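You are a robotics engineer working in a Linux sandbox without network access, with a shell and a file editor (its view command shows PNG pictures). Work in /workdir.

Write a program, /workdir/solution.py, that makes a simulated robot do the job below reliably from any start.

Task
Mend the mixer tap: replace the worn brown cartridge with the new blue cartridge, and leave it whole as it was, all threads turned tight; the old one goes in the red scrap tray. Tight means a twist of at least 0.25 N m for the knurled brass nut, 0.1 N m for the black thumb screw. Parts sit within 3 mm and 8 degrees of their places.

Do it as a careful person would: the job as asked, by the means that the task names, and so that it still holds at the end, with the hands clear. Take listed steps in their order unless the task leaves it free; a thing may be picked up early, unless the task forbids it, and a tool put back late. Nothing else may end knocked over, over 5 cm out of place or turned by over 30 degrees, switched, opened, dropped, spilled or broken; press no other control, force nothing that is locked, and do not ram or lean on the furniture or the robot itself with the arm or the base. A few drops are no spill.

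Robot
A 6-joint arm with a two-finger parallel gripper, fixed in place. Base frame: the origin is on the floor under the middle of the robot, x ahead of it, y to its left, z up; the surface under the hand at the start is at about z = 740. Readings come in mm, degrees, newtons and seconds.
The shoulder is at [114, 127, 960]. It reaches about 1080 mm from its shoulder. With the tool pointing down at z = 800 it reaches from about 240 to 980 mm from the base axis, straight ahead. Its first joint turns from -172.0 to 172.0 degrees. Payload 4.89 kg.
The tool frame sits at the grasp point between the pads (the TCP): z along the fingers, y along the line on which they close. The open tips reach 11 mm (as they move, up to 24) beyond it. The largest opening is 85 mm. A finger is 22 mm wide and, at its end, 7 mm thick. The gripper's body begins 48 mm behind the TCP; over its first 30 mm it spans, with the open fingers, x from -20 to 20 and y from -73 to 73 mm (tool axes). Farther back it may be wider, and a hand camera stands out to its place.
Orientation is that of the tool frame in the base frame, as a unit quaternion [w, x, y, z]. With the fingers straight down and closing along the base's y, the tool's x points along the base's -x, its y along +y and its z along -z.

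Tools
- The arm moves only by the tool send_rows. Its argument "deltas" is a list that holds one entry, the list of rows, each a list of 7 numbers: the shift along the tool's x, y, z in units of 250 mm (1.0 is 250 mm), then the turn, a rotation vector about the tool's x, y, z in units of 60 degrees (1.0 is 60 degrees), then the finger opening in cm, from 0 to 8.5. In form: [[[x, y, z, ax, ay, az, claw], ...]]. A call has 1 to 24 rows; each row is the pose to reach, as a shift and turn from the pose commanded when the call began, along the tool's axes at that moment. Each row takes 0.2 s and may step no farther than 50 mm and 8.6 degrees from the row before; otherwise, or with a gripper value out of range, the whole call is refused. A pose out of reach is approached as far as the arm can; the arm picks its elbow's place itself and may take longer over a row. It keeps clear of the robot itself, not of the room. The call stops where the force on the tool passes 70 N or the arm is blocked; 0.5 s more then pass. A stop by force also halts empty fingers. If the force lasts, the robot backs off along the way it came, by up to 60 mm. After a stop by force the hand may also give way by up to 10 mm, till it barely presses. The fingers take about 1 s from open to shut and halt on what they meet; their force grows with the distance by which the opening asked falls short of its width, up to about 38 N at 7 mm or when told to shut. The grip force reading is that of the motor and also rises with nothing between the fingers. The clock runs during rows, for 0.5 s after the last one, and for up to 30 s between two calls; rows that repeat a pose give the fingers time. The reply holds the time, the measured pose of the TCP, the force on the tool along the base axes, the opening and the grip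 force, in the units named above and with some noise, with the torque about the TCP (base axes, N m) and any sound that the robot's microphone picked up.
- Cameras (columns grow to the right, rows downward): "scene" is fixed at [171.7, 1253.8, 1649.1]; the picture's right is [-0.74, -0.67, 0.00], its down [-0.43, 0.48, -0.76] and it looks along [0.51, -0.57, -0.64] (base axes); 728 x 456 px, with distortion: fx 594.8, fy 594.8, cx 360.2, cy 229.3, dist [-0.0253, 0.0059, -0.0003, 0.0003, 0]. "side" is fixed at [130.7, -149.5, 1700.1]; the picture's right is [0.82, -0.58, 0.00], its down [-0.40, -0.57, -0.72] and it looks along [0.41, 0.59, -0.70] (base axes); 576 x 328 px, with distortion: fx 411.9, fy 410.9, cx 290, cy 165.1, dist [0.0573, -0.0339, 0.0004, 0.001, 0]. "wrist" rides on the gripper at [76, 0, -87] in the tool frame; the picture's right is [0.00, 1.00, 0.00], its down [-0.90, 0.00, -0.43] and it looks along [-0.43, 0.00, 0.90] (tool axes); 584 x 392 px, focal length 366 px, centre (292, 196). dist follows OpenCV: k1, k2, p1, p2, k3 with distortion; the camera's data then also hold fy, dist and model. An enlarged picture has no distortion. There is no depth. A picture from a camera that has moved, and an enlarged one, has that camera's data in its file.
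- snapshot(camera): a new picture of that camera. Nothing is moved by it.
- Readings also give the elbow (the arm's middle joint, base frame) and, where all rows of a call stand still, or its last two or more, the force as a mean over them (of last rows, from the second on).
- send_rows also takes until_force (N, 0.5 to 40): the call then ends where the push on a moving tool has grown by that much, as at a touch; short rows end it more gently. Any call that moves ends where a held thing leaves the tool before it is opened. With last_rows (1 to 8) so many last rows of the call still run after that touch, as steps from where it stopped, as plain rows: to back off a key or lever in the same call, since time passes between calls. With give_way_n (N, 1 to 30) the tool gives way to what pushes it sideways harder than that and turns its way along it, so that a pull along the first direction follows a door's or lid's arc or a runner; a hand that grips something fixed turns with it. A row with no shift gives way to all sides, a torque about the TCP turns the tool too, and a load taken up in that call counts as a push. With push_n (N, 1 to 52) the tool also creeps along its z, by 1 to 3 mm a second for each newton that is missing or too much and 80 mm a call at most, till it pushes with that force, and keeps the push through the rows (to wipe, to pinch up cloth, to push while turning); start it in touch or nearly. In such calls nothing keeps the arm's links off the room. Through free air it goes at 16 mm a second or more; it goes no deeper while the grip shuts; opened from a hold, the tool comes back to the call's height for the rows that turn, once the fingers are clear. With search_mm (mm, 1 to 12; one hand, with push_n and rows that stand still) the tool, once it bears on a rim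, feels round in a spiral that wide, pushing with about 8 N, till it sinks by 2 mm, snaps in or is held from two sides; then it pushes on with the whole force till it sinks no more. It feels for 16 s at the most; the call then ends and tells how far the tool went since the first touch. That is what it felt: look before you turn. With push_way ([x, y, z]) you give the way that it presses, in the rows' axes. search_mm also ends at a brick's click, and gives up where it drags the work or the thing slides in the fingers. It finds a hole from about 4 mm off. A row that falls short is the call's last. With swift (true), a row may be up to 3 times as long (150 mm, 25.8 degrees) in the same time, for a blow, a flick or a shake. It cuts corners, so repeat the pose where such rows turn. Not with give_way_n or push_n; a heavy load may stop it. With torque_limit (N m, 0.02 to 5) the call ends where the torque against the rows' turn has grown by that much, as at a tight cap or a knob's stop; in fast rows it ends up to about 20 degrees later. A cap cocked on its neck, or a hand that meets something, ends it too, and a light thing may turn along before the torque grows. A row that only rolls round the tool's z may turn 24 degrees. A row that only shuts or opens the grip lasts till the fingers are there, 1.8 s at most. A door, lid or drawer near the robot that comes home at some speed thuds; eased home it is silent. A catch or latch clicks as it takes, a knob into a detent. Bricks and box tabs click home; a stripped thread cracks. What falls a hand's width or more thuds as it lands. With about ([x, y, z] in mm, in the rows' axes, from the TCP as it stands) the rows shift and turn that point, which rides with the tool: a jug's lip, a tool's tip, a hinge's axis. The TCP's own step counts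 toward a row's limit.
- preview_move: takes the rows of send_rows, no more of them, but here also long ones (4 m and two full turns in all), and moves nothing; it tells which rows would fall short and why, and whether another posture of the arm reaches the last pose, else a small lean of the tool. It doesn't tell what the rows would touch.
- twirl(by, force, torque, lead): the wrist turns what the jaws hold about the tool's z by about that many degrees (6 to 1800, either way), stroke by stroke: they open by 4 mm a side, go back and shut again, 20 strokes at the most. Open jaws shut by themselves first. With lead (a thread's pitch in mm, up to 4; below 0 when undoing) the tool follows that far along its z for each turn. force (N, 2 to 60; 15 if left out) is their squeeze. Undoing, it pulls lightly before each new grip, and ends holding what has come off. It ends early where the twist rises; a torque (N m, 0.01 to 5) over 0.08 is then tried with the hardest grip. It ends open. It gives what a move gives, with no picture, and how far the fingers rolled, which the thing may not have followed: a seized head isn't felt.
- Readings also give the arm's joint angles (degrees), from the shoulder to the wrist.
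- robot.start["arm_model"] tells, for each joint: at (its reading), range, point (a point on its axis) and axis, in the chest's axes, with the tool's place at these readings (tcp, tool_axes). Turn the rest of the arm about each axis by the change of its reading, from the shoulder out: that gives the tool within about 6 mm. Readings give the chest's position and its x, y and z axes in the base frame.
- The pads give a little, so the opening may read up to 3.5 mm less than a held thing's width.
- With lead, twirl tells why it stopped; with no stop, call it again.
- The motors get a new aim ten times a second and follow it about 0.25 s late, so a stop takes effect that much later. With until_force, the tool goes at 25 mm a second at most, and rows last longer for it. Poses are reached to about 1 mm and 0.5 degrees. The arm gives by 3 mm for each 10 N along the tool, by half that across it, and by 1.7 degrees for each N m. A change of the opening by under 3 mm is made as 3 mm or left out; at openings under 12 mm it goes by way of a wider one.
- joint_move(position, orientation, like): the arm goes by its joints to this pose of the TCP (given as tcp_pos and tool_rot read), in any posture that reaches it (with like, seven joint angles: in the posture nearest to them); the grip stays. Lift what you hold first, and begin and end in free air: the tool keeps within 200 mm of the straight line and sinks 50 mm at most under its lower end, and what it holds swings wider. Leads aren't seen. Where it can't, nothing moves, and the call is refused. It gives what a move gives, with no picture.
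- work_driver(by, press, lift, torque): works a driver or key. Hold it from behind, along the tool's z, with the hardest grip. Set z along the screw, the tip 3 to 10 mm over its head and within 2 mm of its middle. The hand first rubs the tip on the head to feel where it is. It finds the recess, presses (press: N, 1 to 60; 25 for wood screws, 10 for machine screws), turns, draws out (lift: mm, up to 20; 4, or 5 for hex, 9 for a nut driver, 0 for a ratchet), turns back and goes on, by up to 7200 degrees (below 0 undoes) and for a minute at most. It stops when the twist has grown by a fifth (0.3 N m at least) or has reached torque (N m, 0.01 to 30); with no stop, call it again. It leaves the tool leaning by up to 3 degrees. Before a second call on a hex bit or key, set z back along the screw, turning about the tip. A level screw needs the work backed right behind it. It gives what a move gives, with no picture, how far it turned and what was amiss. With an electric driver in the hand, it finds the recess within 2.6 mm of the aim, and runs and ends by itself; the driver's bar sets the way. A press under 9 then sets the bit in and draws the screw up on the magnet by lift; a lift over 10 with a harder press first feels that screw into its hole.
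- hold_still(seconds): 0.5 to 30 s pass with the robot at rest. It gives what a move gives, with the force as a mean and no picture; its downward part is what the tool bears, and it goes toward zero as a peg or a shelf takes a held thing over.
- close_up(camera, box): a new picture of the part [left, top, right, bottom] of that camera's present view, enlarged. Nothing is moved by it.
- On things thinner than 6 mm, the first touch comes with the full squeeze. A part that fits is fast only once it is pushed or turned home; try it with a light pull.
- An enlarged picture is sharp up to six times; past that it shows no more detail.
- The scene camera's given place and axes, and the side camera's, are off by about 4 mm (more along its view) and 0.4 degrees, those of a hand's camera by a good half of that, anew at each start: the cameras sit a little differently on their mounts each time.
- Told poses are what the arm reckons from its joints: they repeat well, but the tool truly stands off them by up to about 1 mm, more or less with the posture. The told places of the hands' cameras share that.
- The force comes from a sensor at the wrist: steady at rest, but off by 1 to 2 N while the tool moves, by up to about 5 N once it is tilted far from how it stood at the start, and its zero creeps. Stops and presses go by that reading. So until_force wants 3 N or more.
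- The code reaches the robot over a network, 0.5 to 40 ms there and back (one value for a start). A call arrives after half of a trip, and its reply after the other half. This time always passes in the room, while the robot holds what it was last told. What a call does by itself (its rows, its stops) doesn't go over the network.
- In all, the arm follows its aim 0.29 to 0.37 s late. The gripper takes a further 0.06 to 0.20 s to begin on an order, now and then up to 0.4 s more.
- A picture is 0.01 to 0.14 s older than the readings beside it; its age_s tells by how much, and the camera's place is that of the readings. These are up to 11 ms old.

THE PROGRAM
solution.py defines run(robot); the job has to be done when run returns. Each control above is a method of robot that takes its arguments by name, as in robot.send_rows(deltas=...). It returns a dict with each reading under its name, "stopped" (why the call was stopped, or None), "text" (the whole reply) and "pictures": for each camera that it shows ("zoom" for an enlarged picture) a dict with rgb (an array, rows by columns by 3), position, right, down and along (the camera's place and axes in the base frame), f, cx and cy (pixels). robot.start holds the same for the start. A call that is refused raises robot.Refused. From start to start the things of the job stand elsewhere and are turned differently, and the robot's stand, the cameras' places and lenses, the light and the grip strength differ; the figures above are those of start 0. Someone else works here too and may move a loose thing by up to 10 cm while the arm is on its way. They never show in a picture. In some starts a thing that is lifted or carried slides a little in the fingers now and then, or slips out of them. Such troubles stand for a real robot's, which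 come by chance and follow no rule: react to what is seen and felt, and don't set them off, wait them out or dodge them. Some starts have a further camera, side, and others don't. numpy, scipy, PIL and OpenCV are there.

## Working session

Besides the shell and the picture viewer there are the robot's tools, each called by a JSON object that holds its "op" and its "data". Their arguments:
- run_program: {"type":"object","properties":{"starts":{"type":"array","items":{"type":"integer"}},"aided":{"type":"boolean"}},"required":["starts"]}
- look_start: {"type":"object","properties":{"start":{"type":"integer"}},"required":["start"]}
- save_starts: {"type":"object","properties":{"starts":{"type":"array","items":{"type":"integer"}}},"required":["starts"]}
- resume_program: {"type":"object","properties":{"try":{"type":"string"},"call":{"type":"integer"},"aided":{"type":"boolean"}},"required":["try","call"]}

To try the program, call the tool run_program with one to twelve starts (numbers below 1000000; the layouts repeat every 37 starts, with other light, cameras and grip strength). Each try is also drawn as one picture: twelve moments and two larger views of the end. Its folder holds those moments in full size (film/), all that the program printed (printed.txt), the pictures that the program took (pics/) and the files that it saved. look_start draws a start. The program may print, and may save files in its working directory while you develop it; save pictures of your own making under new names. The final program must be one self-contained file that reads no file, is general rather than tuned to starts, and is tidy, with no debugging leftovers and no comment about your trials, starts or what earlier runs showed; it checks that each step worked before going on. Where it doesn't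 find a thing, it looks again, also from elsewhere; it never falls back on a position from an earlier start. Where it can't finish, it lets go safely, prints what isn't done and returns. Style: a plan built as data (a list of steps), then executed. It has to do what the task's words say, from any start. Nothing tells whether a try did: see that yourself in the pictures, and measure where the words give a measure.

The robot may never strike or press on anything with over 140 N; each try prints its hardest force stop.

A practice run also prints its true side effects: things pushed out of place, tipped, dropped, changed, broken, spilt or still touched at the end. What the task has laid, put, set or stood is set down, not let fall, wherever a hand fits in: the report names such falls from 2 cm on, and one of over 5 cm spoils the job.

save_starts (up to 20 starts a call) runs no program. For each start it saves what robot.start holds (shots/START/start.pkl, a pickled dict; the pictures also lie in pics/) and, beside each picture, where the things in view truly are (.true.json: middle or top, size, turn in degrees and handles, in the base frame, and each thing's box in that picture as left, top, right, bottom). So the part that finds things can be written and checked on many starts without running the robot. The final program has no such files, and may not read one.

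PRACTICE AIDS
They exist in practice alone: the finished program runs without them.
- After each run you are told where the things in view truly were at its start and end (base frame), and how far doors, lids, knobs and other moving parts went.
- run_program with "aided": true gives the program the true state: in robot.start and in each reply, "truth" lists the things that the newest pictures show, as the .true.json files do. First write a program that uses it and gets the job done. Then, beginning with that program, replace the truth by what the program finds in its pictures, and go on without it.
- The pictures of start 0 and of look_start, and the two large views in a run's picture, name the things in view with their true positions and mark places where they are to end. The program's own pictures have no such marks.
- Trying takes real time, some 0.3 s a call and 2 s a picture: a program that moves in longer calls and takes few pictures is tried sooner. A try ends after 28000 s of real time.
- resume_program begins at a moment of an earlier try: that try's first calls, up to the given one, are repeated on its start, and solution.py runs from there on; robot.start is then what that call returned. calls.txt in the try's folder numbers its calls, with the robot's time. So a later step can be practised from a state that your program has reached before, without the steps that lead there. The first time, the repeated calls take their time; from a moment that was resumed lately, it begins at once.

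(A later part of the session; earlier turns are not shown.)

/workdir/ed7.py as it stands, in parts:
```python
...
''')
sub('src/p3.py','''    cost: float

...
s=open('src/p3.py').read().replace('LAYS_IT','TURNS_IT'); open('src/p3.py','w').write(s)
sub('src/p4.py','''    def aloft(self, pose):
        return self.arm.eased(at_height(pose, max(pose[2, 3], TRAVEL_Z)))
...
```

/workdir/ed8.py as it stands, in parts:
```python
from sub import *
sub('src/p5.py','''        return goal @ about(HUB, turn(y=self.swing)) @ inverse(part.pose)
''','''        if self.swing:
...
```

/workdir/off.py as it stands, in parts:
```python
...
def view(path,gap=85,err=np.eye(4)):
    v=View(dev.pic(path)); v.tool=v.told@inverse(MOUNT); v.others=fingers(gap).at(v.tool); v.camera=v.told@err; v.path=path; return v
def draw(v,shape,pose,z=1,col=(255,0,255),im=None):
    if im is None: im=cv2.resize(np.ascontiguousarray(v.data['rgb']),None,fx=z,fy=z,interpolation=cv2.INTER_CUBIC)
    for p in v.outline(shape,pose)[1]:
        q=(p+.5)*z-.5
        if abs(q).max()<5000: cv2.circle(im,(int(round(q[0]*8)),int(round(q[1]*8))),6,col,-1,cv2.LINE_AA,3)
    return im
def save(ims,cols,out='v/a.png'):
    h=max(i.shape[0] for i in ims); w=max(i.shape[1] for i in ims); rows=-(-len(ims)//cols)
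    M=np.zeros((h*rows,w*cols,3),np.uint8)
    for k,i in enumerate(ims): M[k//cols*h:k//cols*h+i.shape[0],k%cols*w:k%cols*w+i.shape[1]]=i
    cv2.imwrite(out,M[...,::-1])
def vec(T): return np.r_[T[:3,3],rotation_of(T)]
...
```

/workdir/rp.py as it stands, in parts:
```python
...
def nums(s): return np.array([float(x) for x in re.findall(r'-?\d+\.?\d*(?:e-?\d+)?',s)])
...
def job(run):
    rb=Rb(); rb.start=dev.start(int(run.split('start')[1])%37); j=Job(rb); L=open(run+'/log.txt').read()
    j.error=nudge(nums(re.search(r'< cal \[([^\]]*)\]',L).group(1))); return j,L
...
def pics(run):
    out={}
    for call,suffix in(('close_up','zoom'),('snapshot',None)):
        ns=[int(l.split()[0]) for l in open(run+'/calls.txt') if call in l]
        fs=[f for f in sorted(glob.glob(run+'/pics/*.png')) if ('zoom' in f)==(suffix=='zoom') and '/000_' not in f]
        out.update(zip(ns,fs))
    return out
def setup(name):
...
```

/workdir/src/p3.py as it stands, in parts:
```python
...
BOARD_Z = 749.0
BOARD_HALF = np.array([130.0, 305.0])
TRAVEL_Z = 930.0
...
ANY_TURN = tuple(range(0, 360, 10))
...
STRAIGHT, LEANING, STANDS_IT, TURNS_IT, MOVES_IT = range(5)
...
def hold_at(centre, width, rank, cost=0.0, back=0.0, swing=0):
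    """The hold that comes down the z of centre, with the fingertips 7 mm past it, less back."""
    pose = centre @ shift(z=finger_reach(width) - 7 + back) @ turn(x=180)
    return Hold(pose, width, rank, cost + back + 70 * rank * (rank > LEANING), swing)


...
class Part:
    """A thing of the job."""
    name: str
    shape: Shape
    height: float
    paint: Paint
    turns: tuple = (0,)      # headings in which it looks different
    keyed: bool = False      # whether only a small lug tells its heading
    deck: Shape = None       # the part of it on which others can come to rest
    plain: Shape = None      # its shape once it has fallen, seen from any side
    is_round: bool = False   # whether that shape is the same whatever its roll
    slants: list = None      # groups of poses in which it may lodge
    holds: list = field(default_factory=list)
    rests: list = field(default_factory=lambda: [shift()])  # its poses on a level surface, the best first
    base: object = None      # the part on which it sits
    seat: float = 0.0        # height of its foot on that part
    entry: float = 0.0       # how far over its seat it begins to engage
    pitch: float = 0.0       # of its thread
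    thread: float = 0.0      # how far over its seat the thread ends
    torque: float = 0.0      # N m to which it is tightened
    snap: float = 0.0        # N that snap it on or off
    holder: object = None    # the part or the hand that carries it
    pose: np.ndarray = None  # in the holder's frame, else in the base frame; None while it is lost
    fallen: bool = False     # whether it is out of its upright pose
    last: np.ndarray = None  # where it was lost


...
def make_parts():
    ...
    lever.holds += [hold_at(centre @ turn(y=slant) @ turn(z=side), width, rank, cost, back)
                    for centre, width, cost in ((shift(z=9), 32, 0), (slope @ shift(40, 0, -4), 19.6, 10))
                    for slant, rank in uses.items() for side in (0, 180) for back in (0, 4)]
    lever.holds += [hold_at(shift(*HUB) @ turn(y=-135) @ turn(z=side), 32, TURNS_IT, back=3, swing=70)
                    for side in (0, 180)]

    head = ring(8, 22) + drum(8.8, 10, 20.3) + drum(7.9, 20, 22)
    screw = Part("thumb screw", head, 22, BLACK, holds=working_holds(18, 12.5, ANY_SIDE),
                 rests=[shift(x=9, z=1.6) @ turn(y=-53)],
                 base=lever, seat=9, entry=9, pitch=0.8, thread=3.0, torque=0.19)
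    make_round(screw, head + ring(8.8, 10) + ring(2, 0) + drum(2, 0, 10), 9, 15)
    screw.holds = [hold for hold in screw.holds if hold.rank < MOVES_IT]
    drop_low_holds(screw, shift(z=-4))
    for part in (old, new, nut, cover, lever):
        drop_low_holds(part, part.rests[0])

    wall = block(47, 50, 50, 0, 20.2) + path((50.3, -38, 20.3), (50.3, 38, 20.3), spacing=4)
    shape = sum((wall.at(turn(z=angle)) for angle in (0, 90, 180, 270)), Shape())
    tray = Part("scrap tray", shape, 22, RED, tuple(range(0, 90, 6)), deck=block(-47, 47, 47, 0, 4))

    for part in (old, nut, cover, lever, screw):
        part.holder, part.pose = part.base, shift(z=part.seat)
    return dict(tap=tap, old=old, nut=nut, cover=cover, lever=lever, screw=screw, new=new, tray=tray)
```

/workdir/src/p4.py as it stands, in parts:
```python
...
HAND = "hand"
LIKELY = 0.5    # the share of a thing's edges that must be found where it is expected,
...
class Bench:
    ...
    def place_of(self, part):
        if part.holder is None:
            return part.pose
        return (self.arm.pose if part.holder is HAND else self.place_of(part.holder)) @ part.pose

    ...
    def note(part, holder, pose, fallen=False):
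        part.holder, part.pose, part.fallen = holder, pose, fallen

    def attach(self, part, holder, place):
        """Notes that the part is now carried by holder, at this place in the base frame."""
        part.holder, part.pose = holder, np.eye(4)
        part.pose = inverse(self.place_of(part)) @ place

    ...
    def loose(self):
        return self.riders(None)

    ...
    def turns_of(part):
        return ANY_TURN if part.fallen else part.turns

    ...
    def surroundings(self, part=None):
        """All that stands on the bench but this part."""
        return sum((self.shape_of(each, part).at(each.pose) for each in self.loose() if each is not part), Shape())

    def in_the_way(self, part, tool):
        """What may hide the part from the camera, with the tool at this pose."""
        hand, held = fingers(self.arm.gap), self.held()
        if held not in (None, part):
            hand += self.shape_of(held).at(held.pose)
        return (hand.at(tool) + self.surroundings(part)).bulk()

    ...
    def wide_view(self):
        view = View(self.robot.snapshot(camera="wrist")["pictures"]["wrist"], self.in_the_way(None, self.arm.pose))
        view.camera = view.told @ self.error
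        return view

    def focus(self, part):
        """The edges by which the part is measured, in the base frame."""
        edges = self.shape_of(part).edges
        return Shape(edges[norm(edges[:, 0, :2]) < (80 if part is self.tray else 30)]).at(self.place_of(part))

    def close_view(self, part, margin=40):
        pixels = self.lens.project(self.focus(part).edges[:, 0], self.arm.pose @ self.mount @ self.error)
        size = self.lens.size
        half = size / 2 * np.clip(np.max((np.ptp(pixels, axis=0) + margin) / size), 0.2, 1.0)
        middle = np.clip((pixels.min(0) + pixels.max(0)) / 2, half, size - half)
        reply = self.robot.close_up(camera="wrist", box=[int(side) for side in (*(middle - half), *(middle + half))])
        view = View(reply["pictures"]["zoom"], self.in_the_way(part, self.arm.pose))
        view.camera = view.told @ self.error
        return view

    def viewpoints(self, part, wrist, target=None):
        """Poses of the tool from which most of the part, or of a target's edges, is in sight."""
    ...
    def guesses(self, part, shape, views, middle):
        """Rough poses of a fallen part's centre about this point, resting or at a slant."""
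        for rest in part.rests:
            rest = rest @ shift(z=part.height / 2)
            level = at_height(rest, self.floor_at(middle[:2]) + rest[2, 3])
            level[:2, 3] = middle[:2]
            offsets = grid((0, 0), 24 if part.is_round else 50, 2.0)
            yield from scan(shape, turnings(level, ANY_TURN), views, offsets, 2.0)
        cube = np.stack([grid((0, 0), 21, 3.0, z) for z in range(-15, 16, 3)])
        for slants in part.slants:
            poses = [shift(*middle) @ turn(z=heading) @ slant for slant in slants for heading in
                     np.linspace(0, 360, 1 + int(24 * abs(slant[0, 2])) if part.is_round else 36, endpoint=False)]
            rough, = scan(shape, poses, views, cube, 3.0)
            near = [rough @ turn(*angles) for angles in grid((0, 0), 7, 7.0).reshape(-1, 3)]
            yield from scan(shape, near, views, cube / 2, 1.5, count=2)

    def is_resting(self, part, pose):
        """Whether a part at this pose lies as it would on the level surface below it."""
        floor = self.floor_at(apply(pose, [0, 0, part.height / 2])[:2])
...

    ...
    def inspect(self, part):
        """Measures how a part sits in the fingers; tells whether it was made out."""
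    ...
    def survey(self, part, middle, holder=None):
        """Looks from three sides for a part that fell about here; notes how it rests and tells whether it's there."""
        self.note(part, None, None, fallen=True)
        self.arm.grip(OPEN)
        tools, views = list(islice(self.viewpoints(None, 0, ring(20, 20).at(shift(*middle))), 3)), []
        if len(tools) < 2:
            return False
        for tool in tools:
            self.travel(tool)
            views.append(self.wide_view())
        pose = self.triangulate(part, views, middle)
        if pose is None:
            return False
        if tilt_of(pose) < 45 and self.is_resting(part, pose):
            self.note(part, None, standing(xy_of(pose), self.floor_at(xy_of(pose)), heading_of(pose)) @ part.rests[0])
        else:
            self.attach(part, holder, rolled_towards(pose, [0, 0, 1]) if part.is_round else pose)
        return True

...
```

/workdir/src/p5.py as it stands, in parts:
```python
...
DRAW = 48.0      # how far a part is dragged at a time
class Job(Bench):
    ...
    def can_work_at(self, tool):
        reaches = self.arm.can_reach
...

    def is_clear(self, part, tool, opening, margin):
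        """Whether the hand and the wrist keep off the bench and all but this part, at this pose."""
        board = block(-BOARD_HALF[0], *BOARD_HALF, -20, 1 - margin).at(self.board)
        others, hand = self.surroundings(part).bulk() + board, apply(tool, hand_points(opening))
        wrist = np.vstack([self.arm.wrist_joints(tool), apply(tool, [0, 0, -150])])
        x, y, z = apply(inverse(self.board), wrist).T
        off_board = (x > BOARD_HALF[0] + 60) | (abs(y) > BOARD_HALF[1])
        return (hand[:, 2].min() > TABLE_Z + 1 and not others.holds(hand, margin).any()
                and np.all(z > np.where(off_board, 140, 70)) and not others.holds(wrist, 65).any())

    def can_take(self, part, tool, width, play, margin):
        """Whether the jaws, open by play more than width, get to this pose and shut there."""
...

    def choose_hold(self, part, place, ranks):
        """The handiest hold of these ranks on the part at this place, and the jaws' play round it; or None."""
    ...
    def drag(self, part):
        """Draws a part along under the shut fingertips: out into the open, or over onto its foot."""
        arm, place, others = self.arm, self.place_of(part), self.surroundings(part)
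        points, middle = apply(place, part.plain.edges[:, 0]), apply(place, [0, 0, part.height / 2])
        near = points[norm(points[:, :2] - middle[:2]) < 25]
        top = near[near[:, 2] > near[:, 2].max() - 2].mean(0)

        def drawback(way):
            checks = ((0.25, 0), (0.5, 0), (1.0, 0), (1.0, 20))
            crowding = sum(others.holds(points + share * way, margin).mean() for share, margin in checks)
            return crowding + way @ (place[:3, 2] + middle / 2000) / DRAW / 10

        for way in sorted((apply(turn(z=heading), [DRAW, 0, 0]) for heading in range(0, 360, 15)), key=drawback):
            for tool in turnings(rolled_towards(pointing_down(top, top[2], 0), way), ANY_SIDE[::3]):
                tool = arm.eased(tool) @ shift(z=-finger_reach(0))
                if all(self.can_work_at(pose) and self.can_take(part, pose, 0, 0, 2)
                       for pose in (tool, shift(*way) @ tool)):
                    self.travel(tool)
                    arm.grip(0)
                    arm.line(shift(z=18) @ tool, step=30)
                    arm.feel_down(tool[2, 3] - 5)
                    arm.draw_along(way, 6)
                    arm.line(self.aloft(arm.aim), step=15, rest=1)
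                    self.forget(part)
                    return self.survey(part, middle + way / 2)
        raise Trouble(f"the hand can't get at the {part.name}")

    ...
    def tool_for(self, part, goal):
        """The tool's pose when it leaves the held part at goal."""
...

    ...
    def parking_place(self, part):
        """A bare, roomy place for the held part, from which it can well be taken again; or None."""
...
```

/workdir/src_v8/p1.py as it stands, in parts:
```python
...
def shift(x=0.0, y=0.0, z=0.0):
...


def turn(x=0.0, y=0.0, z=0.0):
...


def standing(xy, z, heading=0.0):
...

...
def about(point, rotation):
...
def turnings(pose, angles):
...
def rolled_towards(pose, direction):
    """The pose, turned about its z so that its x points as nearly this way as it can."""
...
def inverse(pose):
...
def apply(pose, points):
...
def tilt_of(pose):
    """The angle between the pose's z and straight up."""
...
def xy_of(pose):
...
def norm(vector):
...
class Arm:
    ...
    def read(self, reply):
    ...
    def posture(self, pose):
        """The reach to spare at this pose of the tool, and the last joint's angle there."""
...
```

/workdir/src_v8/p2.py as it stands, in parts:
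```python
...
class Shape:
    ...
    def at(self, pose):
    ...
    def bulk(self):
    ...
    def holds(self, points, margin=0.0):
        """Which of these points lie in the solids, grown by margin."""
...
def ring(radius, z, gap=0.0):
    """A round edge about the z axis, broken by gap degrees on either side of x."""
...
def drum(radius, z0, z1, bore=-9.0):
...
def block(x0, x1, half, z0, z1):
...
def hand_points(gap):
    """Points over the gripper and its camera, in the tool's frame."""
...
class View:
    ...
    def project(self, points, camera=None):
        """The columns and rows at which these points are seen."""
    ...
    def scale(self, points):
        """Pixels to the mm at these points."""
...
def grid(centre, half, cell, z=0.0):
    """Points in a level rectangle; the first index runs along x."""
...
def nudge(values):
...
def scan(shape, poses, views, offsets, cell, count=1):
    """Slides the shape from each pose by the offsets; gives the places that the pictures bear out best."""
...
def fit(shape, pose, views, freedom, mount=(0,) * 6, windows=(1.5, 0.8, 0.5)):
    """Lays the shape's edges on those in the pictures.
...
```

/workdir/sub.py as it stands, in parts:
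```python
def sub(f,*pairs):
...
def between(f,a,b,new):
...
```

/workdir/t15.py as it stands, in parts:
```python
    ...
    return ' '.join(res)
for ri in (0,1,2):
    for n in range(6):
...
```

View /workdir/v/a.png

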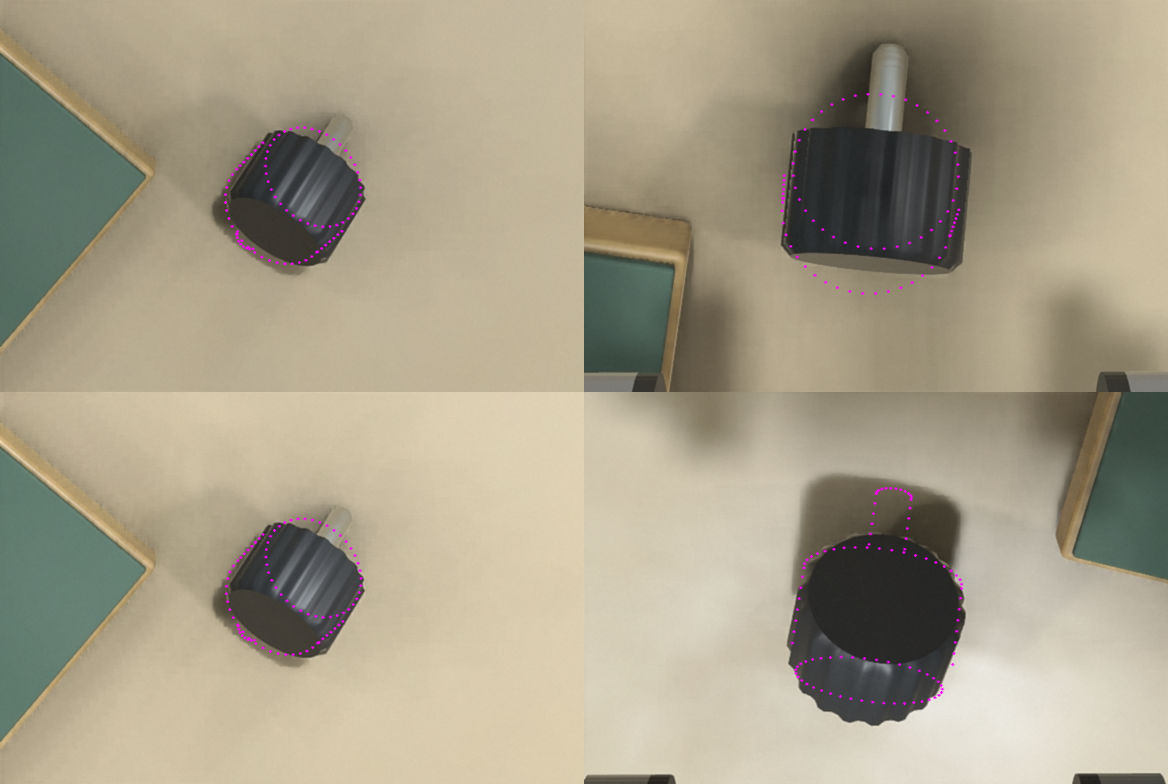

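```bash
cd /workdir && cat > t16.py <<'E'
exec(open('/workdir/rp.py').read())
j,L,P=setup('032_start82'); s=j.parts['screw']; j.note(s,None,None,True)
ns=[n for n in sorted(P) if 103<n<=112]; print(ns)
views=[view(P[n],err=j.error) for n in ns[-3:]]
centre=shift(z=11); shape=s.plain.at(inverse(centre)); middle=np.array([553.34,718.09,751.])
for g in list(j.guesses(s,shape,views,middle))+[standing((551,717),748.2,157)@turn(y=-53)]:
    p,_,sh=fit(shape,g,views,(4,4,4,10,10,0),windows=(3,2,1.5,1,.7)); print(g[:3,3],g[:3,2],'->',p[:3,3],p[:3,2],round(sh,2),j.is_resting(s,p@inverse(centre)))
ims=[]
for v in views:
    q=v.project(middle).astype(int); im=draw(v,shape,p,z=6); ims.append(im[max(0,q[1]*6-180):q[1]*6+180,max(0,q[0]*6-180):q[0]*6+180])
save(ims,3)
E
python3 t16.py
```

```text
[106, 109, 112]
[559.34 718.09 748.22] [-0.79 -0.14  0.6 ] -> [557.41 717.72 746.26] [-0.76 -0.09  0.64] 0.66 True
[553.34 718.09 749.  ] [-0.5  -0.87  0.  ] -> [554.97 720.15 749.3 ] [-0.36 -0.89 -0.28] 0.51 False
[551.34 716.09 751.  ] [-0.  0. -1.] -> [554.36 717.52 749.55] [ 0.23  0.08 -0.97] 0.63 False
[554.84 718.09 742.  ] [-0.12 -0.13  0.98] -> [555.01 717.84 747.05] [-0.27 -0.15  0.95] 0.53 False
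[554.84 718.09 748.  ] [-0.12 -0.25  0.96] -> [555.   717.78 747.26] [-0.27 -0.15  0.95] 0.55 False
[557.84 718.09 746.5 ] [-0.71 -0.12  0.7 ] -> [557.37 717.88 746.19] [-0.75 -0.12  0.65] 0.63 True
[559.34 718.09 740.5 ] [-0.71  0.    0.7 ] -> [557.38 717.63 746.15] [-0.76 -0.07  0.65] 0.61 True
[553.34 718.09 752.5 ] [ 0.71 -0.   -0.7 ] -> [552.65 717.86 753.06] [ 0.64 -0.08 -0.77] 0.46 False
[554.84 718.09 746.5 ] [ 0.71 -0.   -0.7 ] -> [553.48 717.91 748.78] [ 0.7  -0.01 -0.71] 0.45 False
[553.34 716.59 749.5 ] [ 0.12 -0.01 -0.99] -> [554.91 717.62 747.57] [ 0.24  0.06 -0.97] 0.65 False
[554.84 718.09 743.5 ] [ 0.12 -0.13 -0.98] -> [555.28 717.47 746.16] [ 0.27 -0.03 -0.96] 0.54 False
[551.  717.  748.2] [ 0.74 -0.31  0.6 ] -> [550.68 717.34 746.81] [0.77 0.03 0.63] 0.69 True
```

View /workdir/v/a.png

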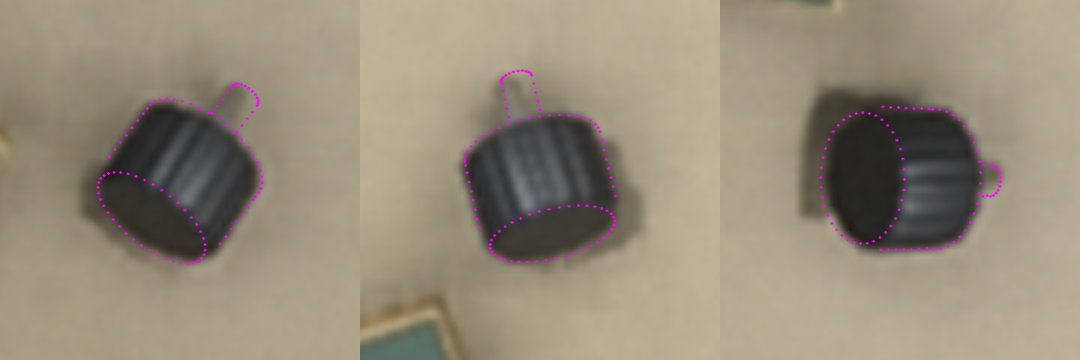

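```bash
cd /workdir && python3 - <<'E'
from sub import *
sub('src/p4.py','''            yield from scan(shape, turnings(level, ANY_TURN), views, offsets, 2.0)
''','''            for headings in np.reshape(ANY_TURN, (3, -1)):
                yield from scan(shape, turnings(level, headings), views, offsets, 2.0)
''')
sub('t16.py',"views=[view(P[n],err=j.error) for n in ns[-3:]]","""views=[view(P[n],err=j.error,gap=32) for n in (116,119,128)]
for v in views: print(v.scale(np.array([553.34,718.09,751.])))""")
s=open('t16.py').read(); open('t16.py','w').write(s[:s.index('ims=[]')])
E
time python3 t16.py
```

```text
[106, 109, 112]
6.644710303477926
10.103685817601509
9.214210889250765
[557.34 720.09 748.22] [-0.61 -0.51  0.6 ] -> [557.67 719.11 746.99] [-0.7  -0.39  0.61] 0.31 True
[549.34 716.09 748.22] [0.79 0.14 0.6 ] -> [550.28 716.72 747.58] [0.79 0.11 0.61] 0.84 True
[559.34 716.09 748.22] [-0.79  0.14  0.6 ] -> [557.97 716.2  747.54] [-0.75  0.17  0.63] 0.32 True
[555.34 716.09 749.  ] [-1.  0.  0.] -> [557.33 717.09 750.69] [-0.93 -0.04 -0.38] 0.31 False
[545.34 716.09 749.  ] [0.98 0.17 0.  ] -> [549.72 716.62 747.31] [0.83 0.13 0.54] 0.56 True
[553.34 716.09 749.  ] [0.5  0.87 0.  ] -> [552.55 714.34 750.77] [ 0.54  0.82 -0.19] 0.27 False
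[551.34 716.09 751.  ] [ 0.  0. -1.] -> [552.97 716.91 753.95] [ 0.18  0.06 -0.98] 0.44 False
[551.34 716.09 751.  ] [-0. -0. -1.] -> [552.97 716.91 753.95] [ 0.18  0.06 -0.98] 0.44 False
[551.34 716.09 751.  ] [ 0. -0. -1.] -> [552.93 716.85 753.72] [ 0.2   0.06 -0.98] 0.41 False
[553.34 718.09 742.  ] [-0.   -0.13  0.99] -> [554.84 717.14 745.26] [-0.29 -0.02  0.96] 0.49 False
[556.34 718.09 736.  ] [-0.12 -0.13  0.98] -> [556.64 718.32 736.1 ] [-0.04 -0.18  0.98] 0.42 False
[550.34 716.59 748.  ] [0.79 0.12 0.6 ] -> [550.28 716.72 747.57] [0.79 0.11 0.61] 0.84 True
[551.84 718.09 742.  ] [0.79 0.12 0.6 ] -> [550.29 716.72 747.57] [0.79 0.11 0.61] 0.84 True
[554.84 716.59 748.  ] [ 0.68  0.22 -0.7 ] -> [553.31 717.43 748.2 ] [ 0.62  0.25 -0.74] 0.36 False
[553.34 716.59 754.  ] [ 0.68  0.22 -0.7 ] -> [551.87 716.55 754.93] [ 0.58  0.2  -0.79] 0.33 False
[554.84 716.59 748.  ] [ 0.69  0.15 -0.71] -> [554.37 716.97 749.6 ] [ 0.74  0.16 -0.65] 0.3 False
[556.34 718.09 742.  ] [ 0.6   0.13 -0.79] -> [555.92 718.21 741.64] [ 0.51  0.05 -0.86] 0.31 False
[551.  717.  748.2] [ 0.74 -0.31  0.6 ] -> [550.76 717.87 748.27] [ 0.76 -0.09  0.64] 0.38 True
real	0m11.750s
user	0m11.838s
sys	0m0.558s
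```

```bash
cd /workdir && grep -h "< inspect.*thumb" runs/032*/log.txt runs/031_start72/log.txt | sed 's/  */ /g; s/thumb screw at \[[^]]*\]//' | cut -c1-150 | head -34; cat > t17.py <<'E'
exec(open('/workdir/rp.py').read())
j,L,P=setup('032_start77'); s=j.parts['screw']; ims=[]
v=view(P[238],err=j.error,gap=17.2); j.arm.pose=v.tool; j.arm.gap=17.2
true=shift(-14.4,-9.6,150.2)@standing((734.68,488.88),750.6,29.5)@turn(y=-53)
bad=standing((716.14,477.69),906.42,31.4)@turn(y=-61.2)
ims=[draw(v,s.plain,true),draw(v,s.plain,bad)]
for p in (true,bad): print(fit(s.plain,p,[v],(4,1,4,1.5,6,0),windows=(2,1.5,1,.7,.5))[2])
save(ims,2)
E
python3 t17.py
```

```text
 79.3 #53 < inspect True s0.92  h-165.9 lean1.2 rel[ 0.2 0.46 -37.06 1.69 1.12 -167.95] | err[-0.31 0.19 0.33] 149.1 tilt0
 188.6 #146 < inspect True s0.96  h-165.9 lean0.8 rel[ 1.39 0.73 -36.97 -0.22 -0.76 161.85] | err[0.07 0.65 0.84] 68.1 tilt0
 239.8 #180 < inspect True s0.59  h43.1 lean90.0 FALLEN rel[ 12.63 0.38 -18.58 -1.07 -90.84 -1.18] | err[ 1.71 -1.25 -2.17] -121.9 tilt90
 253.4 #186 < inspect True s0.50  h155.0 lean92.3 FALLEN rel[ 17.89 -0.3 -18.42 -0.1 -93.15 -0.13] | err[-1.5 0.93 -1.13] -180.0 tilt89
 290.7 #211 < inspect True s0.86  h-84.7 lean89.4 FALLEN rel[ -8.77 0.79 -32.74 67.82 -0.92 165.4 ] | err[-3.74 1.74 0.98] -55.7 tilt90
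 299.3 #219 < inspect True s0.96  h30.6 lean52.0 FALLEN rel[-10.79 -0.46 -36.48 66.93 -0.02 166.55] | err[-0.6 0.13 -0.28] -69.4 tilt53
 328.9 #238 < inspect True s0.69  h31.4 lean61.2 FALLEN rel[ -6.33 0.11 -28.32 58.63 -0.77 169.45] | err[-5.07 -2.37 4.72] -66.6 tilt53
 473.9 #324 < inspect True s0.94  h170.1 lean98.9 FALLEN rel[ -14.7 0.16 -25.15 -108.46 0.33 -143.41] | err[-1.11 -0.28 0.69] -32.9 tilt99
 481.2 #330 < inspect True s0.88  h-90.4 lean52.9 FALLEN rel[-14.88 1.11 -25.59 108.26 -1.18 143.31] | err[-1.38 0.6 0.79] -112.4 tilt53
 512.8 #350 < inspect True s0.91  h-131.3 lean53.4 FALLEN rel[ 9.4 0.87 -36.75 2.04 -44.99 3.5 ] | err[-0.29 0.52 -0.37] -148.3 tilt54
 518.0 #355 < inspect True s0.80  h-149.9 lean0.4 FALLEN rel[ 8.52 0.76 -37.17 1.91 -45.19 3.35] | err[1.03 0.88 0.73] -128.9 tilt1
 84.8 #55 < inspect True s1.00  h-131.7 lean2.9 rel[ -2.17 1.22 -38.23 -2.81 2.58 -142.71] | err[-1.42 0.2 -0.94] 150.3 tilt0
 142.1 #91 < inspect True s0.85  h-4.4 lean1.9 FALLEN rel[ 0.27 -1.22 -32.6 -3.52 -0.76 88.58] | err[-0.16 0.08 0.95] 46.6 tilt2
 146.9 #97 < inspect True s0.85  h-59.9 lean0.2 FALLEN rel[ 1.3 -1.48 -32.64 -3.89 -0.72 88.67] | err[-0.72 -0.01 0.3 ] 47.1 tilt1
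 80.2 #53 < inspect True s0.98  h157.1 lean1.2 rel[ -0.38 -0.53 -37.77 1.24 1.09 144.96] | err[ 0.29 -0.11 0.23] 151.1 tilt0
 81.4 #53 < inspect True s0.96  h-173.7 lean1.7 rel[ -1. -0.43 -37.34 2.54 0.73 176.21] | err[-1.15 -0.81 -0.14] 150.3 tilt0
 151.4 #96 < inspect True s0.90  h-32.9 lean1.0 FALLEN rel[ -0.3 0.8 -33.36 -0.67 -1.98 97.02] | err[-0.51 -0.65 -0.02] 82.1 tilt0
 155.5 #101 < inspect True s0.90  h-59.9 lean0.2 FALLEN rel[ -0.37 1.13 -33.51 -0.6 -2.1 97.22] | err[-0.1 -0.28 0.3 ] 82.1 tilt1
 81.3 #54 < inspect True s0.97  h160.2 lean0.2 rel[ -0.2 0.07 -36.68 -0.08 -0.07 156.2 ] | err[-0.52 -0.46 0.82] 149.2 tilt0
 134.5 #88 < inspect True s0.56  h147.4 lean89.1 FALLEN rel[ 11.69 -0.33 -36.73 -0.62 -45.79 -1.01] | err[-1.24 0.49 -1.25] -25.6 tilt90
 139.9 #93 < inspect True s0.88  h-150.0 lean0.2 FALLEN rel[ 9.88 -0.85 -36.72 -0.72 -45.94 -0.87] | err[ 2.15 1.41 -0.29] -49.0 tilt1
 82.7 #53 < inspect True s0.98  h-176.9 lean0.9 rel[ -0.77 -0.66 -37.39 0.38 -1.23 -179.43] | err[-0.7 -0.2 0.61] 150.1 tilt0
 265.6 #187 < inspect True s0.58  h78.7 lean84.4 FALLEN rel[ -15.82 0.9 -19.85 -122.97 -1.22 -130.34] | err[ 0.22 1.79 -2.49] 179.7 tilt90
 271.8 #192 < inspect True s0.51  h-147.8 lean94.9 FALLEN rel[-15.75 1.02 -17.31 128.32 -1.02 124.88] | err[ 0.82 0.22 -0.91] 8.2 tilt96
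 303.0 #211 < inspect True s0.83  h173.1 lean90.3 FALLEN rel[ -8.95 0.73 -33.51 -69.2 0.19 -165.95] | err[-1.86 -0.39 1.07] -37.9 tilt90
 309.6 #216 < inspect True s0.84  h-179.8 lean90.1 FALLEN rel[ -9.35 0.24 -33.64 -69.13 0.23 -165.99] | err[-2.42 0.56 0.65] 0.2 tilt90
 341.6 #235 < inspect True s0.91  h68.6 lean89.7 FALLEN rel[ -8.48 0. -33.45 -68.22 -0.45 -165.51] | err[-3.18 0.44 0.76] -112.4 tilt90
 348.4 #240 < inspect True s0.90  h140.8 lean90.1 FALLEN rel[ -8.72 -0.13 -33.88 -68.24 -0.7 -165.25] | err[-3.22 0.72 1. ] -39.2 tilt90
 380.1 #259 < inspect True s0.87  h57.3 lean89.4 FALLEN rel[ -8.74 0.04 -33.23 -67.58 -0.85 -165.75] | err[-2.72 -0.19 0.61] -123.7 tilt89
 387.1 #264 < inspect True s0.84  h80.2 lean89.8 FALLEN rel[ -8.49 -0.62 -33.1 -66.71 -1.83 -164.93] | err[-3.64 0.25 1.25] -99.8 tilt90
 418.9 #283 < inspect True s0.89  h104.7 lean90.1 FALLEN rel[ -9.25 -0.27 -32.42 -69.32 -0.68 -165.44] | err[-2.94 0.5 1.22] -75.3 tilt90
 426.6 #288 < inspect True s0.97  h29.7 lean52.5 FALLEN rel[-10.38 0.49 -34.87 69.17 -0.02 166.08] | err[-0.41 0.28 0.22] 148.7 tilt52
 456.4 #308 < inspect True s0.96  h31.2 lean53.4 FALLEN rel[-10.45 0.43 -26.86 69.51 0.25 165.92] | err[-0.67 0.57 0.4 ] 150.2 tilt53
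 463.5 #313 < inspect True s0.96  h29.7 lean53.3 FALLEN rel[-10.7 0.73 -26.58 69.92 -0.22 165.16] | err[-0.59 0.52 1. ] 148.7 tilt52
0.7435897435897436
0.7837837837837838
```

View /workdir/v/a.png

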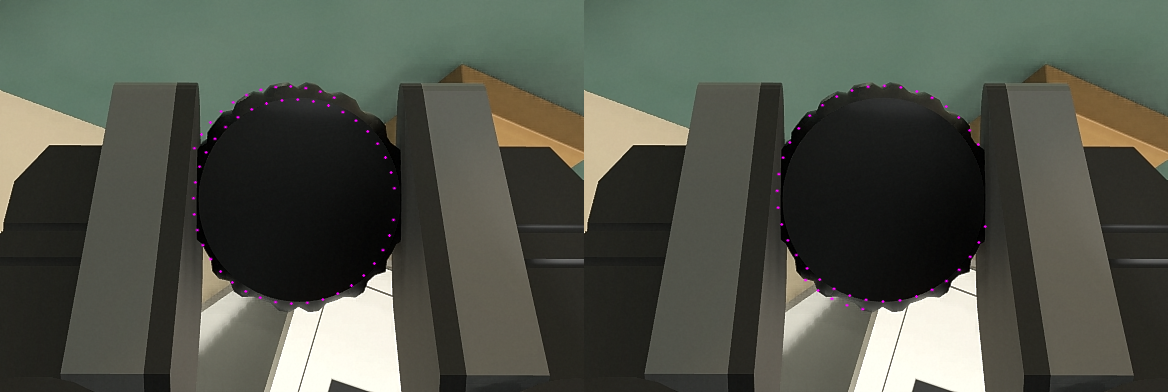

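```bash
cd /workdir && python3 - <<'E'
from sub import *
between('src/p4.py','''        freedom, best = (4, 1, 4''','''    # -- going to look''','''        freedom, fits = (4, 1, 4, 1.5, 6, 4 * (len(self.turns_of(part)) > 1)), []
        for lean in (0, 0, -6, 6, -12, 12, -20, 20):
            slides = [grid((0, 0), (9, 0.5), 0.5, z) for z in range(-9, 10, 3)] if fits else grid((0, 0), 1.5, 0.5)
            offsets = apply(pivot, slides) - pivot[:3, 3]
            guess, = scan(shape, [pivot @ turn(y=lean)], [view], offsets, 0.5)
            pose, _, share = fit(shape, guess, [view], freedom, windows=(2, 1.5, 1, 0.7, 0.5))
            fits.append((share - 0.03 * max(0.0, norm(pose[:3, 3] - pivot[:3, 3]) - 2), share, pose))
            if fits[-1][0] > 0.8:
                break
        _, share, pose = max(fits, key=lambda each: each[0])
        if share > LIKELY:
            self.attach(part, HAND, pose @ inverse(pivot) @ place)
        return share > LIKELY

''')
E
cat > t18.py <<'E'
exec(open('/workdir/rp.py').read())
cases=[]
for run in ['runs/031_start72']+sorted(glob.glob('runs/032*')):
    P=pics(run); j,L=job(run); k=0
    for m in re.finditer(r'#(\d+) +< inspect True s([\d.]+) thumb screw at \[([^\]]*)\] h(\S+) lean(\S+) FALLEN rel\[([^\]]*)\] \| err\[([^\]]*)\] (\S+) tilt(\S+)',L):
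        k+=1
        if k>12: break
        v=view(P[int(m[1])],err=j.error,gap=17.2); rel=turn(x=180)@nudge(nums(m[6])); place=v.tool@rel
        true=shift(*-nums(m[7]))@place
        d=float(m[9])-tilt_of(place); ax=np.cross([0,0,1],place[:3,2]); 
        if norm(ax)>.3: true=about(apply(true,[0,0,11]),turn(*(d*ax/norm(ax))))@true
        cases.append((run[-2:],m[1],j,v,true))
head=ring(8,22)+drum(8.8,10,20.3)+drum(7.9,20,22); tail=ring(2,0)+drum(2,0,10)
models={'now':head+ring(8.8,10)+tail,'+8.8':head+ring(8.8,10)+ring(8.8,20.3)+tail,'+8.7':head+ring(8.7,10)+ring(8.7,20.8)+tail,'7.7':ring(7.7,22)+drum(8.7,10,20.6)+drum(7.6,20,22)+ring(8.7,10)+ring(8.7,20.7)+tail}
for name,sh in models.items():
    out=[]
    for r,n,j,v,true in cases:
        s=j.parts['screw']; s.plain=sh; j.arm.pose=v.tool; j.arm.gap=17.2; j.attach(s,HAND,true); s.fallen=True; j.close_view=lambda p,v=v: v
        ok=j.inspect(s); out.append(round(float(norm(apply(j.place_of(s),[0,0,11])-apply(true,[0,0,11]))),1) if ok else None)
    print(name,out,flush=True)
E
time python3 t18.py
```

```text
now [13.5, None, 9.1, None, None, None, 8.4, None, 9.0, 6.2, 2.2, 2.3, 3.3, 1.8, 3.7, 0.9, 10.0, 0.8, 0.7, 1.8, 2.2, 0.6, 0.7, 1.8, 1.8, 2.3, 2.4]
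+8.8 [None, None, 7.1, None, None, None, None, None, 4.8, 5.2, 2.1, 2.3, 2.7, 1.8, 2.4, 1.0, 2.8, 0.7, 0.8, 2.1, 1.9, 0.8, 0.7, 1.7, 1.7, 2.1, 2.5]
+8.7 [13.6, None, 8.5, None, None, None, 7.6, None, 7.7, 8.1, 2.1, 2.2, 2.5, 2.6, 2.3, 0.8, 3.3, 0.7, 0.7, 1.6, 1.7, 1.3, 0.9, 1.6, 1.7, 2.2, 2.3]
7.7 [12.8, None, 7.5, None, None, None, 5.4, None, None, 6.6, 4.7, 4.9, 3.8, 8.2, 4.2, 3.5, 4.4, 1.6, 2.4, 2.0, 2.0, 2.4, 1.8, 2.0, 2.0, 2.2, 2.2]
real	0m54.765s
user	0m50.861s
sys	0m4.067s
```

```bash
cd /workdir && python3 - <<'E'
from sub import *
sub('src/p3.py','BOARD_HALF = np.array([130.0, 305.0])','BOARD_HALF = np.array([134.0, 310.0])',
'head + ring(8.8, 10) + ring(2, 0) + drum(2, 0, 10), 9, 15)','head + ring(8.8, 10) + ring(8.8, 20.3) + ring(2, 0) + drum(2, 0, 10), 9, 15)',
'''    screw.holds = [hold for hold in screw.holds if hold.rank < MOVES_IT]
''','''    screw.holds = [hold for hold in screw.holds if hold.rank < MOVES_IT]
    screw.holds += [hold_at(shift(z=13.4) @ turn(z=side) @ turn(y=slant), 18, TURNS_IT, 30, back=8)
                    for side in ANY_SIDE for slant in (135, -135)]
''')
sub('src/p4.py','''    def close_view(self, part, margin=40):
        pixels = self.lens.project(self.focus(part).edges[:, 0], self.arm.pose @ self.mount @ self.error)
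''','''    def close_view(self, part, margin=40, target=None):
        """An enlarged picture of the part, or of a target's edges."""
        pixels = self.lens.project((target or self.focus(part)).edges[:, 0], self.arm.pose @ self.mount @ self.error)
''','''        tools, views = list(islice(self.viewpoints(None, 0, ring(20, 20).at(shift(*middle))), 3)), []
''','''        target = ring(20, 20).at(shift(*middle))
        tools, views = list(islice(self.viewpoints(None, 0, target), 3)), []
''','''            views.append(self.wide_view())
''','''            views.append(self.close_view(part, 70, target.at(shift(z=-20))) if part.is_tiny else self.wide_view())
''','''    def in_the_way(self''','''    def obstacles(self, part):
        """The same with the board itself, which stands proud of the table."""
        x, y = BOARD_HALF + 3
        return self.surroundings(part).bulk(), block(-x, x, y, -20, 0).at(self.board)

    def in_the_way(self''')
sub('src/p4.py','''    def obstacles(self, part):
        """The same with the board itself, which stands proud of the table."""
        x, y = BOARD_HALF + 3
        return self.surroundings(part).bulk(), block(-x, x, y, -20, 0).at(self.board)
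''','''    def obstacles(self, part, sunk):
        """The same as solids, with the board itself up to this far below its top."""
        x, y = BOARD_HALF + 3
        return self.surroundings(part).bulk() + block(-x, x, y, -30, -sunk).at(self.board)
''')
sub('src/p3.py','''    slants: list = None ''','''    is_tiny: bool = False    # whether it takes enlarged pictures to tell how it has fallen
    slants: list = None ''','''                 rests=[shift(x=9, z=1.6) @ turn(y=-53)],
''','''                 is_tiny=True, rests=[shift(x=9, z=1.6) @ turn(y=-53)],
''')
sub('src/p5.py','''        board = block(-BOARD_HALF[0], *BOARD_HALF, -20, 1 - margin).at(self.board)
        others, hand = self.surroundings(part).bulk() + board, apply(tool, hand_points(opening))
''','''        others, hand = self.obstacles(part, margin - 1), apply(tool, hand_points(opening))
''','''        arm, place, others = self.arm, self.place_of(part), self.surroundings(part)
''','''        arm, place = self.arm, self.place_of(part)
''','''        top = near[near[:, 2] > near[:, 2].max() - 2].mean(0)
''','''        top = near[near[:, 2] > near[:, 2].max() - 2].mean(0)
        outward = middle - apply(self.board, [-BOARD_HALF[0] / 2, 0, 0])
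''','''            crowding = sum(others.holds(points + share * way, margin).mean() for share, margin in checks)
            return crowding + way @ (place[:3, 2] + middle / 2000) / DRAW / 10
''','''            crowding = sum(others.holds(points + share * way, margin).mean() for others, share, margin in checks)
            return crowding + way @ (place[:3, 2] + outward / 300) / DRAW / 10
''','''        def drawback(way):
            checks = ((0.25, 0), (0.5, 0), (1.0, 0), (1.0, 20))
''','''        def drawback(way):
''','''[-BOARD_HALF[0] / 2, 0, 0])
''','''[-BOARD_HALF[0] / 2, 0, 0])
        checks = [(self.obstacles(part, margin + 2), share, margin)
                  for share, margin in ((0.25, 0), (0.5, 0), (1.0, 0), (1.0, 20))]
''')
sub('rp.py',"sorted(glob.glob(run+'/pics/*.png'))","sorted(glob.glob(run+'/pics/*.png'),key=lambda f:int(f.split('/')[-1].split('_')[0]))")
E
python3 undef.py; time python3 t15.py | head -18; python3 - <<'E'
exec(open('/workdir/rp.py').read())
for name in ('032_start79','032_start82','032_start78','032_start81','031_start73'):
    j,L,P=setup(name); print(vec(j.board))
E
```

```text
undefined set()
attrs set()
unused {'__add__', 'run'} set()
long []
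make 0.5973999500274658
screw 0 [816. 306. 749.] 2/144/23 OK
screw 0 [744. 553. 749.] 2/148/8 OK
screw 0 [933. 198. 740.] 2/148/8 OK
screw 0 [665. 358. 749.] 2/144/23 OK
screw 0 [793. 366. 749.] 2/148/14 OK
screw 0 [821. 376. 749.] 2/148/24 OK
screw 1 [676. 629. 749.] 2/148/45 OK
screw 1 [791. 339. 749.] 3/230/0 ->90 2/148/45 OK
screw 1 [582. 599. 749.] 2/148/45 OK
screw 1 [884. 300. 749.] 2/148/45 OK
screw 1 [791. 316. 749.] 3/214/15 ->53 2/148/8 OK
screw 1 [650. 660. 749.] 3/210/0 ->90 2/148/45 OK
screw 2 [728. 434. 764.] drag
screw 2 [669. 538. 749.] 3/248/45 ->90 3/218/45 ->90 3/218/45 ->90 3/218/45 ->90 3/218/45 NOROOM
screw 2 [795. 677. 749.] 3/248/45 ->90 3/218/45 NOROOM
screw 2 [521. 494. 740.] 3/248/45 ->90 3/218/45 ->90 3/218/45 ->90 2/148/45 OK
screw 2 [920. 306. 740.] 3/248/45 ->90 3/218/45 ->90 3/218/45 ->90 3/218/45 ->90 2/148/45 OK
[716.22 415.01 749.     0.     0.     3.02]
[729.07 404.87 749.     0.     0.     5.27]
[748.87 439.25 749.     0.     0.    -1.24]
[762.09 311.85 749.     0.     0.     0.32]
[749.36 423.48 749.     0.     0.    -0.33]Traceback (most recent call last):
  File "/workdir/t15.py", line 25, in <module>
    print('screw',ri,p.round(),chain(s,standing(p,p[2],rng.uniform(0,360))@s.rests[ri]),flush=True)
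    ~~~~~^^^^^^^^^^^^^^^^^^^^^^^^^^^^^^^^^^^^^^^^^^^^^^^^^^^^^^^^^^^^^^^^^^^^^^^^^^^^^^^^^^^^^^^^^^
BrokenPipeError: [Errno 32] Broken pipe
Exception ignored on flushing sys.stdout:
BrokenPipeError: [Errno 32] Broken pipe

real	1m24.830s
user	1m24.832s
sys	0m0.255s
```

```bash
cd /workdir && python3 - <<'E'
s=open('t15.py').read(); exec(s[:s.index('for ri in (0,1,2)')])
p=np.array([669,538,749.]); place=standing(p,749,30)@s.rests[2]
j.note(s,None,place,True); h=j.choose_hold(s,place,range(2,5))[0]; tool=place@h.pose; j.span,j.proper,j.swing=18,False,0
s.holder=HAND; s.pose=inverse(tool)@rolled_towards(place,-tool[:3,2])
g,pt=j.parking_place(s); print(g,pt, tilt_of(j.tool_for(s,g)))
j.note(s,None,g,True)
for r in ([2],[3],[2,3]):
    c=j.choose_hold(s,g,r); print(r,c and (c[0].cost,c[1],180-tilt_of(g@c[0].pose),(g@c[0].pose)[:3,3]))
E
```

```text
make 0.6533091068267822
[[ -0.    -0.     1.   657.21]
 [  0.    -1.    -0.   346.25]
 [  1.     0.     0.   758.  ]
 [  0.     0.     0.     1.  ]] [668.21 346.25 749.  ] 135.00000000000003
[2] (148.0, 7, np.float64(44.99999999999997), array([690.18, 346.25, 775.96]))
[3] (218.0, 14, np.float64(45.0), array([654.25, 346.25, 775.96]))
[2, 3] (218.0, 14, np.float64(45.0), array([654.25, 346.25, 775.96]))
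```

```bash
cd /workdir && python3 - <<'E'
s=open('t15.py').read(); exec(s[:s.index('for ri in (0,1,2)')])
g=np.array([[0,0,1,657.21],[0,-1,0,346.25],[1,0,0,758],[0,0,0,1.]]); j.note(s,None,g,True)
print([(p.name,xy_of(p.pose)) for p in j.loose()])
for h in s.holds:
    t=g@h.pose
    if abs(t[2,1])<.01 and tilt_of(t)>128 and h.rank>1:
        hand=apply(t,hand_points(h.width+14)); O=j.obstacles(s,4); bad=hand[O.holds(hand,5)]
        print(h.rank,h.cost,round(180-tilt_of(t)),t[:3,0],j.can_work_at(t),j.arm.posture(t)[1].round(),[j.can_take(s,t,h.width,*r) for r in ((14,5),(12,2),(7,1))],bad[:1])
E
```

```text
make 0.657421350479126
[('tap', array([777.36, 453.41])), ('thumb screw', array([657.21, 346.25])), ('new cartridge', array([750.63, 311.09])), ('scrap tray', array([741.89, 167.42]))]
2 148.0 45 [-0.71  0.    0.71] True 10.0 [False, False, True] []
3 210.0 30 [-0.87  0.    0.5 ] True 14.0 [False, False, False] [[678.65 323.25 747.16]]
3 214.0 30 [-0.87  0.    0.5 ] True 14.0 [False, False, False] [[695.37 393.25 824.77]]
3 210.0 15 [-0.97  0.    0.26] True 16.0 [False, False, False] [[681.24 323.25 749.2 ]]
3 214.0 15 [-0.97  0.    0.26] True 16.0 [False, False, False] [[696.61 393.25 823.31]]
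3 210.0 0 [-1.  0.  0.] True 19.0 [False, False, False] [[692.21 393.25 823.41]]
3 214.0 0 [-1.  0.  0.] True 19.0 [False, False, False] [[692.21 393.25 827.41]]
3 210.0 15 [-0.97  0.   -0.26] True 20.0 [False, False, False] [[663.18 323.25 749.2 ]]
3 214.0 15 [-0.97  0.   -0.26] True 20.0 [False, True, True] []
3 210.0 30 [-0.87  0.   -0.5 ] True 20.0 [False, False, False] [[665.77 323.25 747.16]]
3 214.0 30 [-0.87  0.   -0.5 ] True 20.0 [False, False, False] []
3 210.0 45 [-0.71  0.   -0.71] True 18.0 [False, False, False] [[668.79 323.25 745.86]]
3 214.0 45 [-0.71  0.   -0.71] True 18.0 [False, False, False] [[665.96 323.25 748.69]]
3 218.0 45 [-0.71  0.   -0.71] True 18.0 [True, True, True] []
3 210.0 45 [0.71 0.   0.71] True -162.0 [False, False, False] [[668.79 369.25 745.86]]
3 214.0 45 [0.71 0.   0.71] True -162.0 [False, False, False] [[665.96 369.25 748.69]]
3 218.0 45 [0.71 0.   0.71] True -162.0 [True, True, True] []
3 210.0 30 [0.87 0.   0.5 ] True -160.0 [False, False, False] [[665.77 369.25 747.16]]
3 214.0 30 [0.87 0.   0.5 ] True -160.0 [False, False, False] []
3 210.0 15 [0.97 0.   0.26] True -160.0 [False, False, False] [[663.18 369.25 749.2 ]]
3 214.0 15 [0.97 0.   0.26] True -160.0 [False, True, True] []
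3 210.0 0 [ 1. -0. -0.] True -161.0 [False, False, False] [[678.88 393.25 823.41]]
3 214.0 0 [ 1. -0. -0.] True -161.0 [False, False, False] [[678.88 393.25 827.41]]
3 210.0 15 [ 0.97 -0.   -0.26] True -164.0 [False, False, False] [[681.24 369.25 749.2 ]]
3 214.0 15 [ 0.97 -0.   -0.26] True -164.0 [False, False, False] [[683.73 393.25 826.77]]
3 210.0 30 [ 0.87 -0.   -0.5 ] True -166.0 [False, False, False] [[678.65 369.25 747.16]]
3 214.0 30 [ 0.87 -0.   -0.5 ] True -166.0 [False, False, False] [[689.59 393.25 828.11]]
2 148.0 45 [ 0.71 -0.   -0.71] True -170.0 [False, False, True] []
3 230 0 [-0. -1.  0.] True -71.0 [False, False, False] []
3 234 0 [-0. -1.  0.] True -71.0 [True, True, True] []
3 230 0 [-0.  1.  0.] True 109.0 [False, False, False] []
3 234 0 [-0.  1.  0.] True 109.0 [True, True, True] []
3 230 15 [-0.   -0.97 -0.26] True -76.0 [False, False, False] [[693.21 337.16 749.44]]
3 234 15 [-0.   -0.97 -0.26] True -77.0 [True, True, True] []
3 230 15 [-0.    0.97  0.26] True 104.0 [False, False, False] [[643.21 337.16 749.44]]
3 234 15 [-0.    0.97  0.26] True 103.0 [True, True, True] []
3 230 30 [-0.   -0.87 -0.5 ] True -81.0 [False, False, False] [[693.21 339.68 747.38]]
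3 234 30 [-0.   -0.87 -0.5 ] True -81.0 [False, False, False] []
3 230 30 [-0.    0.87  0.5 ] True 99.0 [False, False, False] [[643.21 339.68 747.38]]
3 234 30 [-0.    0.87  0.5 ] True 99.0 [False, False, False] []
3 230 45 [-0.   -0.71 -0.71] True -86.0 [False, False, False] [[693.21 342.65 746.04]]
3 234 45 [-0.   -0.71 -0.71] True -87.0 [False, False, False] [[693.21 339.83 748.87]]
3 230 45 [-0.    0.71  0.71] True 94.0 [False, False, False] [[643.21 342.65 746.04]]
3 234 45 [-0.    0.71  0.71] True 93.0 [False, False, False] [[643.21 339.83 748.87]]
3 230 45 [-0.   -0.71  0.71] True -49.0 [False, False, False] [[693.21 349.85 746.04]]
3 234 45 [-0.   -0.71  0.71] True -49.0 [False, False, False] [[693.21 352.67 748.87]]
3 230 45 [-0.    0.71 -0.71] True 131.0 [False, False, False] [[643.21 349.85 746.04]]
3 234 45 [-0.    0.71 -0.71] True 131.0 [False, False, False] [[643.21 352.67 748.87]]
3 230 30 [-0.   -0.87  0.5 ] True -58.0 [False, False, False] [[693.21 352.82 747.38]]
3 234 30 [-0.   -0.87  0.5 ] True -58.0 [False, False, False] [[703.21 398.2  807.98]]
3 230 30 [-0.    0.87 -0.5 ] True 122.0 [False, False, False] [[643.21 352.82 747.38]]
3 234 30 [-0.    0.87 -0.5 ] True 122.0 [False, False, False] [[682.21 386.65 814.64]]
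3 230 15 [-0.   -0.97  0.26] True -66.0 [False, False, False] [[693.21 355.34 749.44]]
3 234 15 [-0.   -0.97  0.26] True -65.0 [False, False, False] []
3 230 15 [-0.    0.97 -0.26] True 114.0 [False, False, False] [[643.21 355.34 749.44]]
3 234 15 [-0.    0.97 -0.26] True 115.0 [False, False, False] []
3 248 45 [-0.71  0.   -0.71] True 18.0 [True, True, True] []
3 248 45 [0.71 0.   0.71] True -162.0 [True, True, True] []
```

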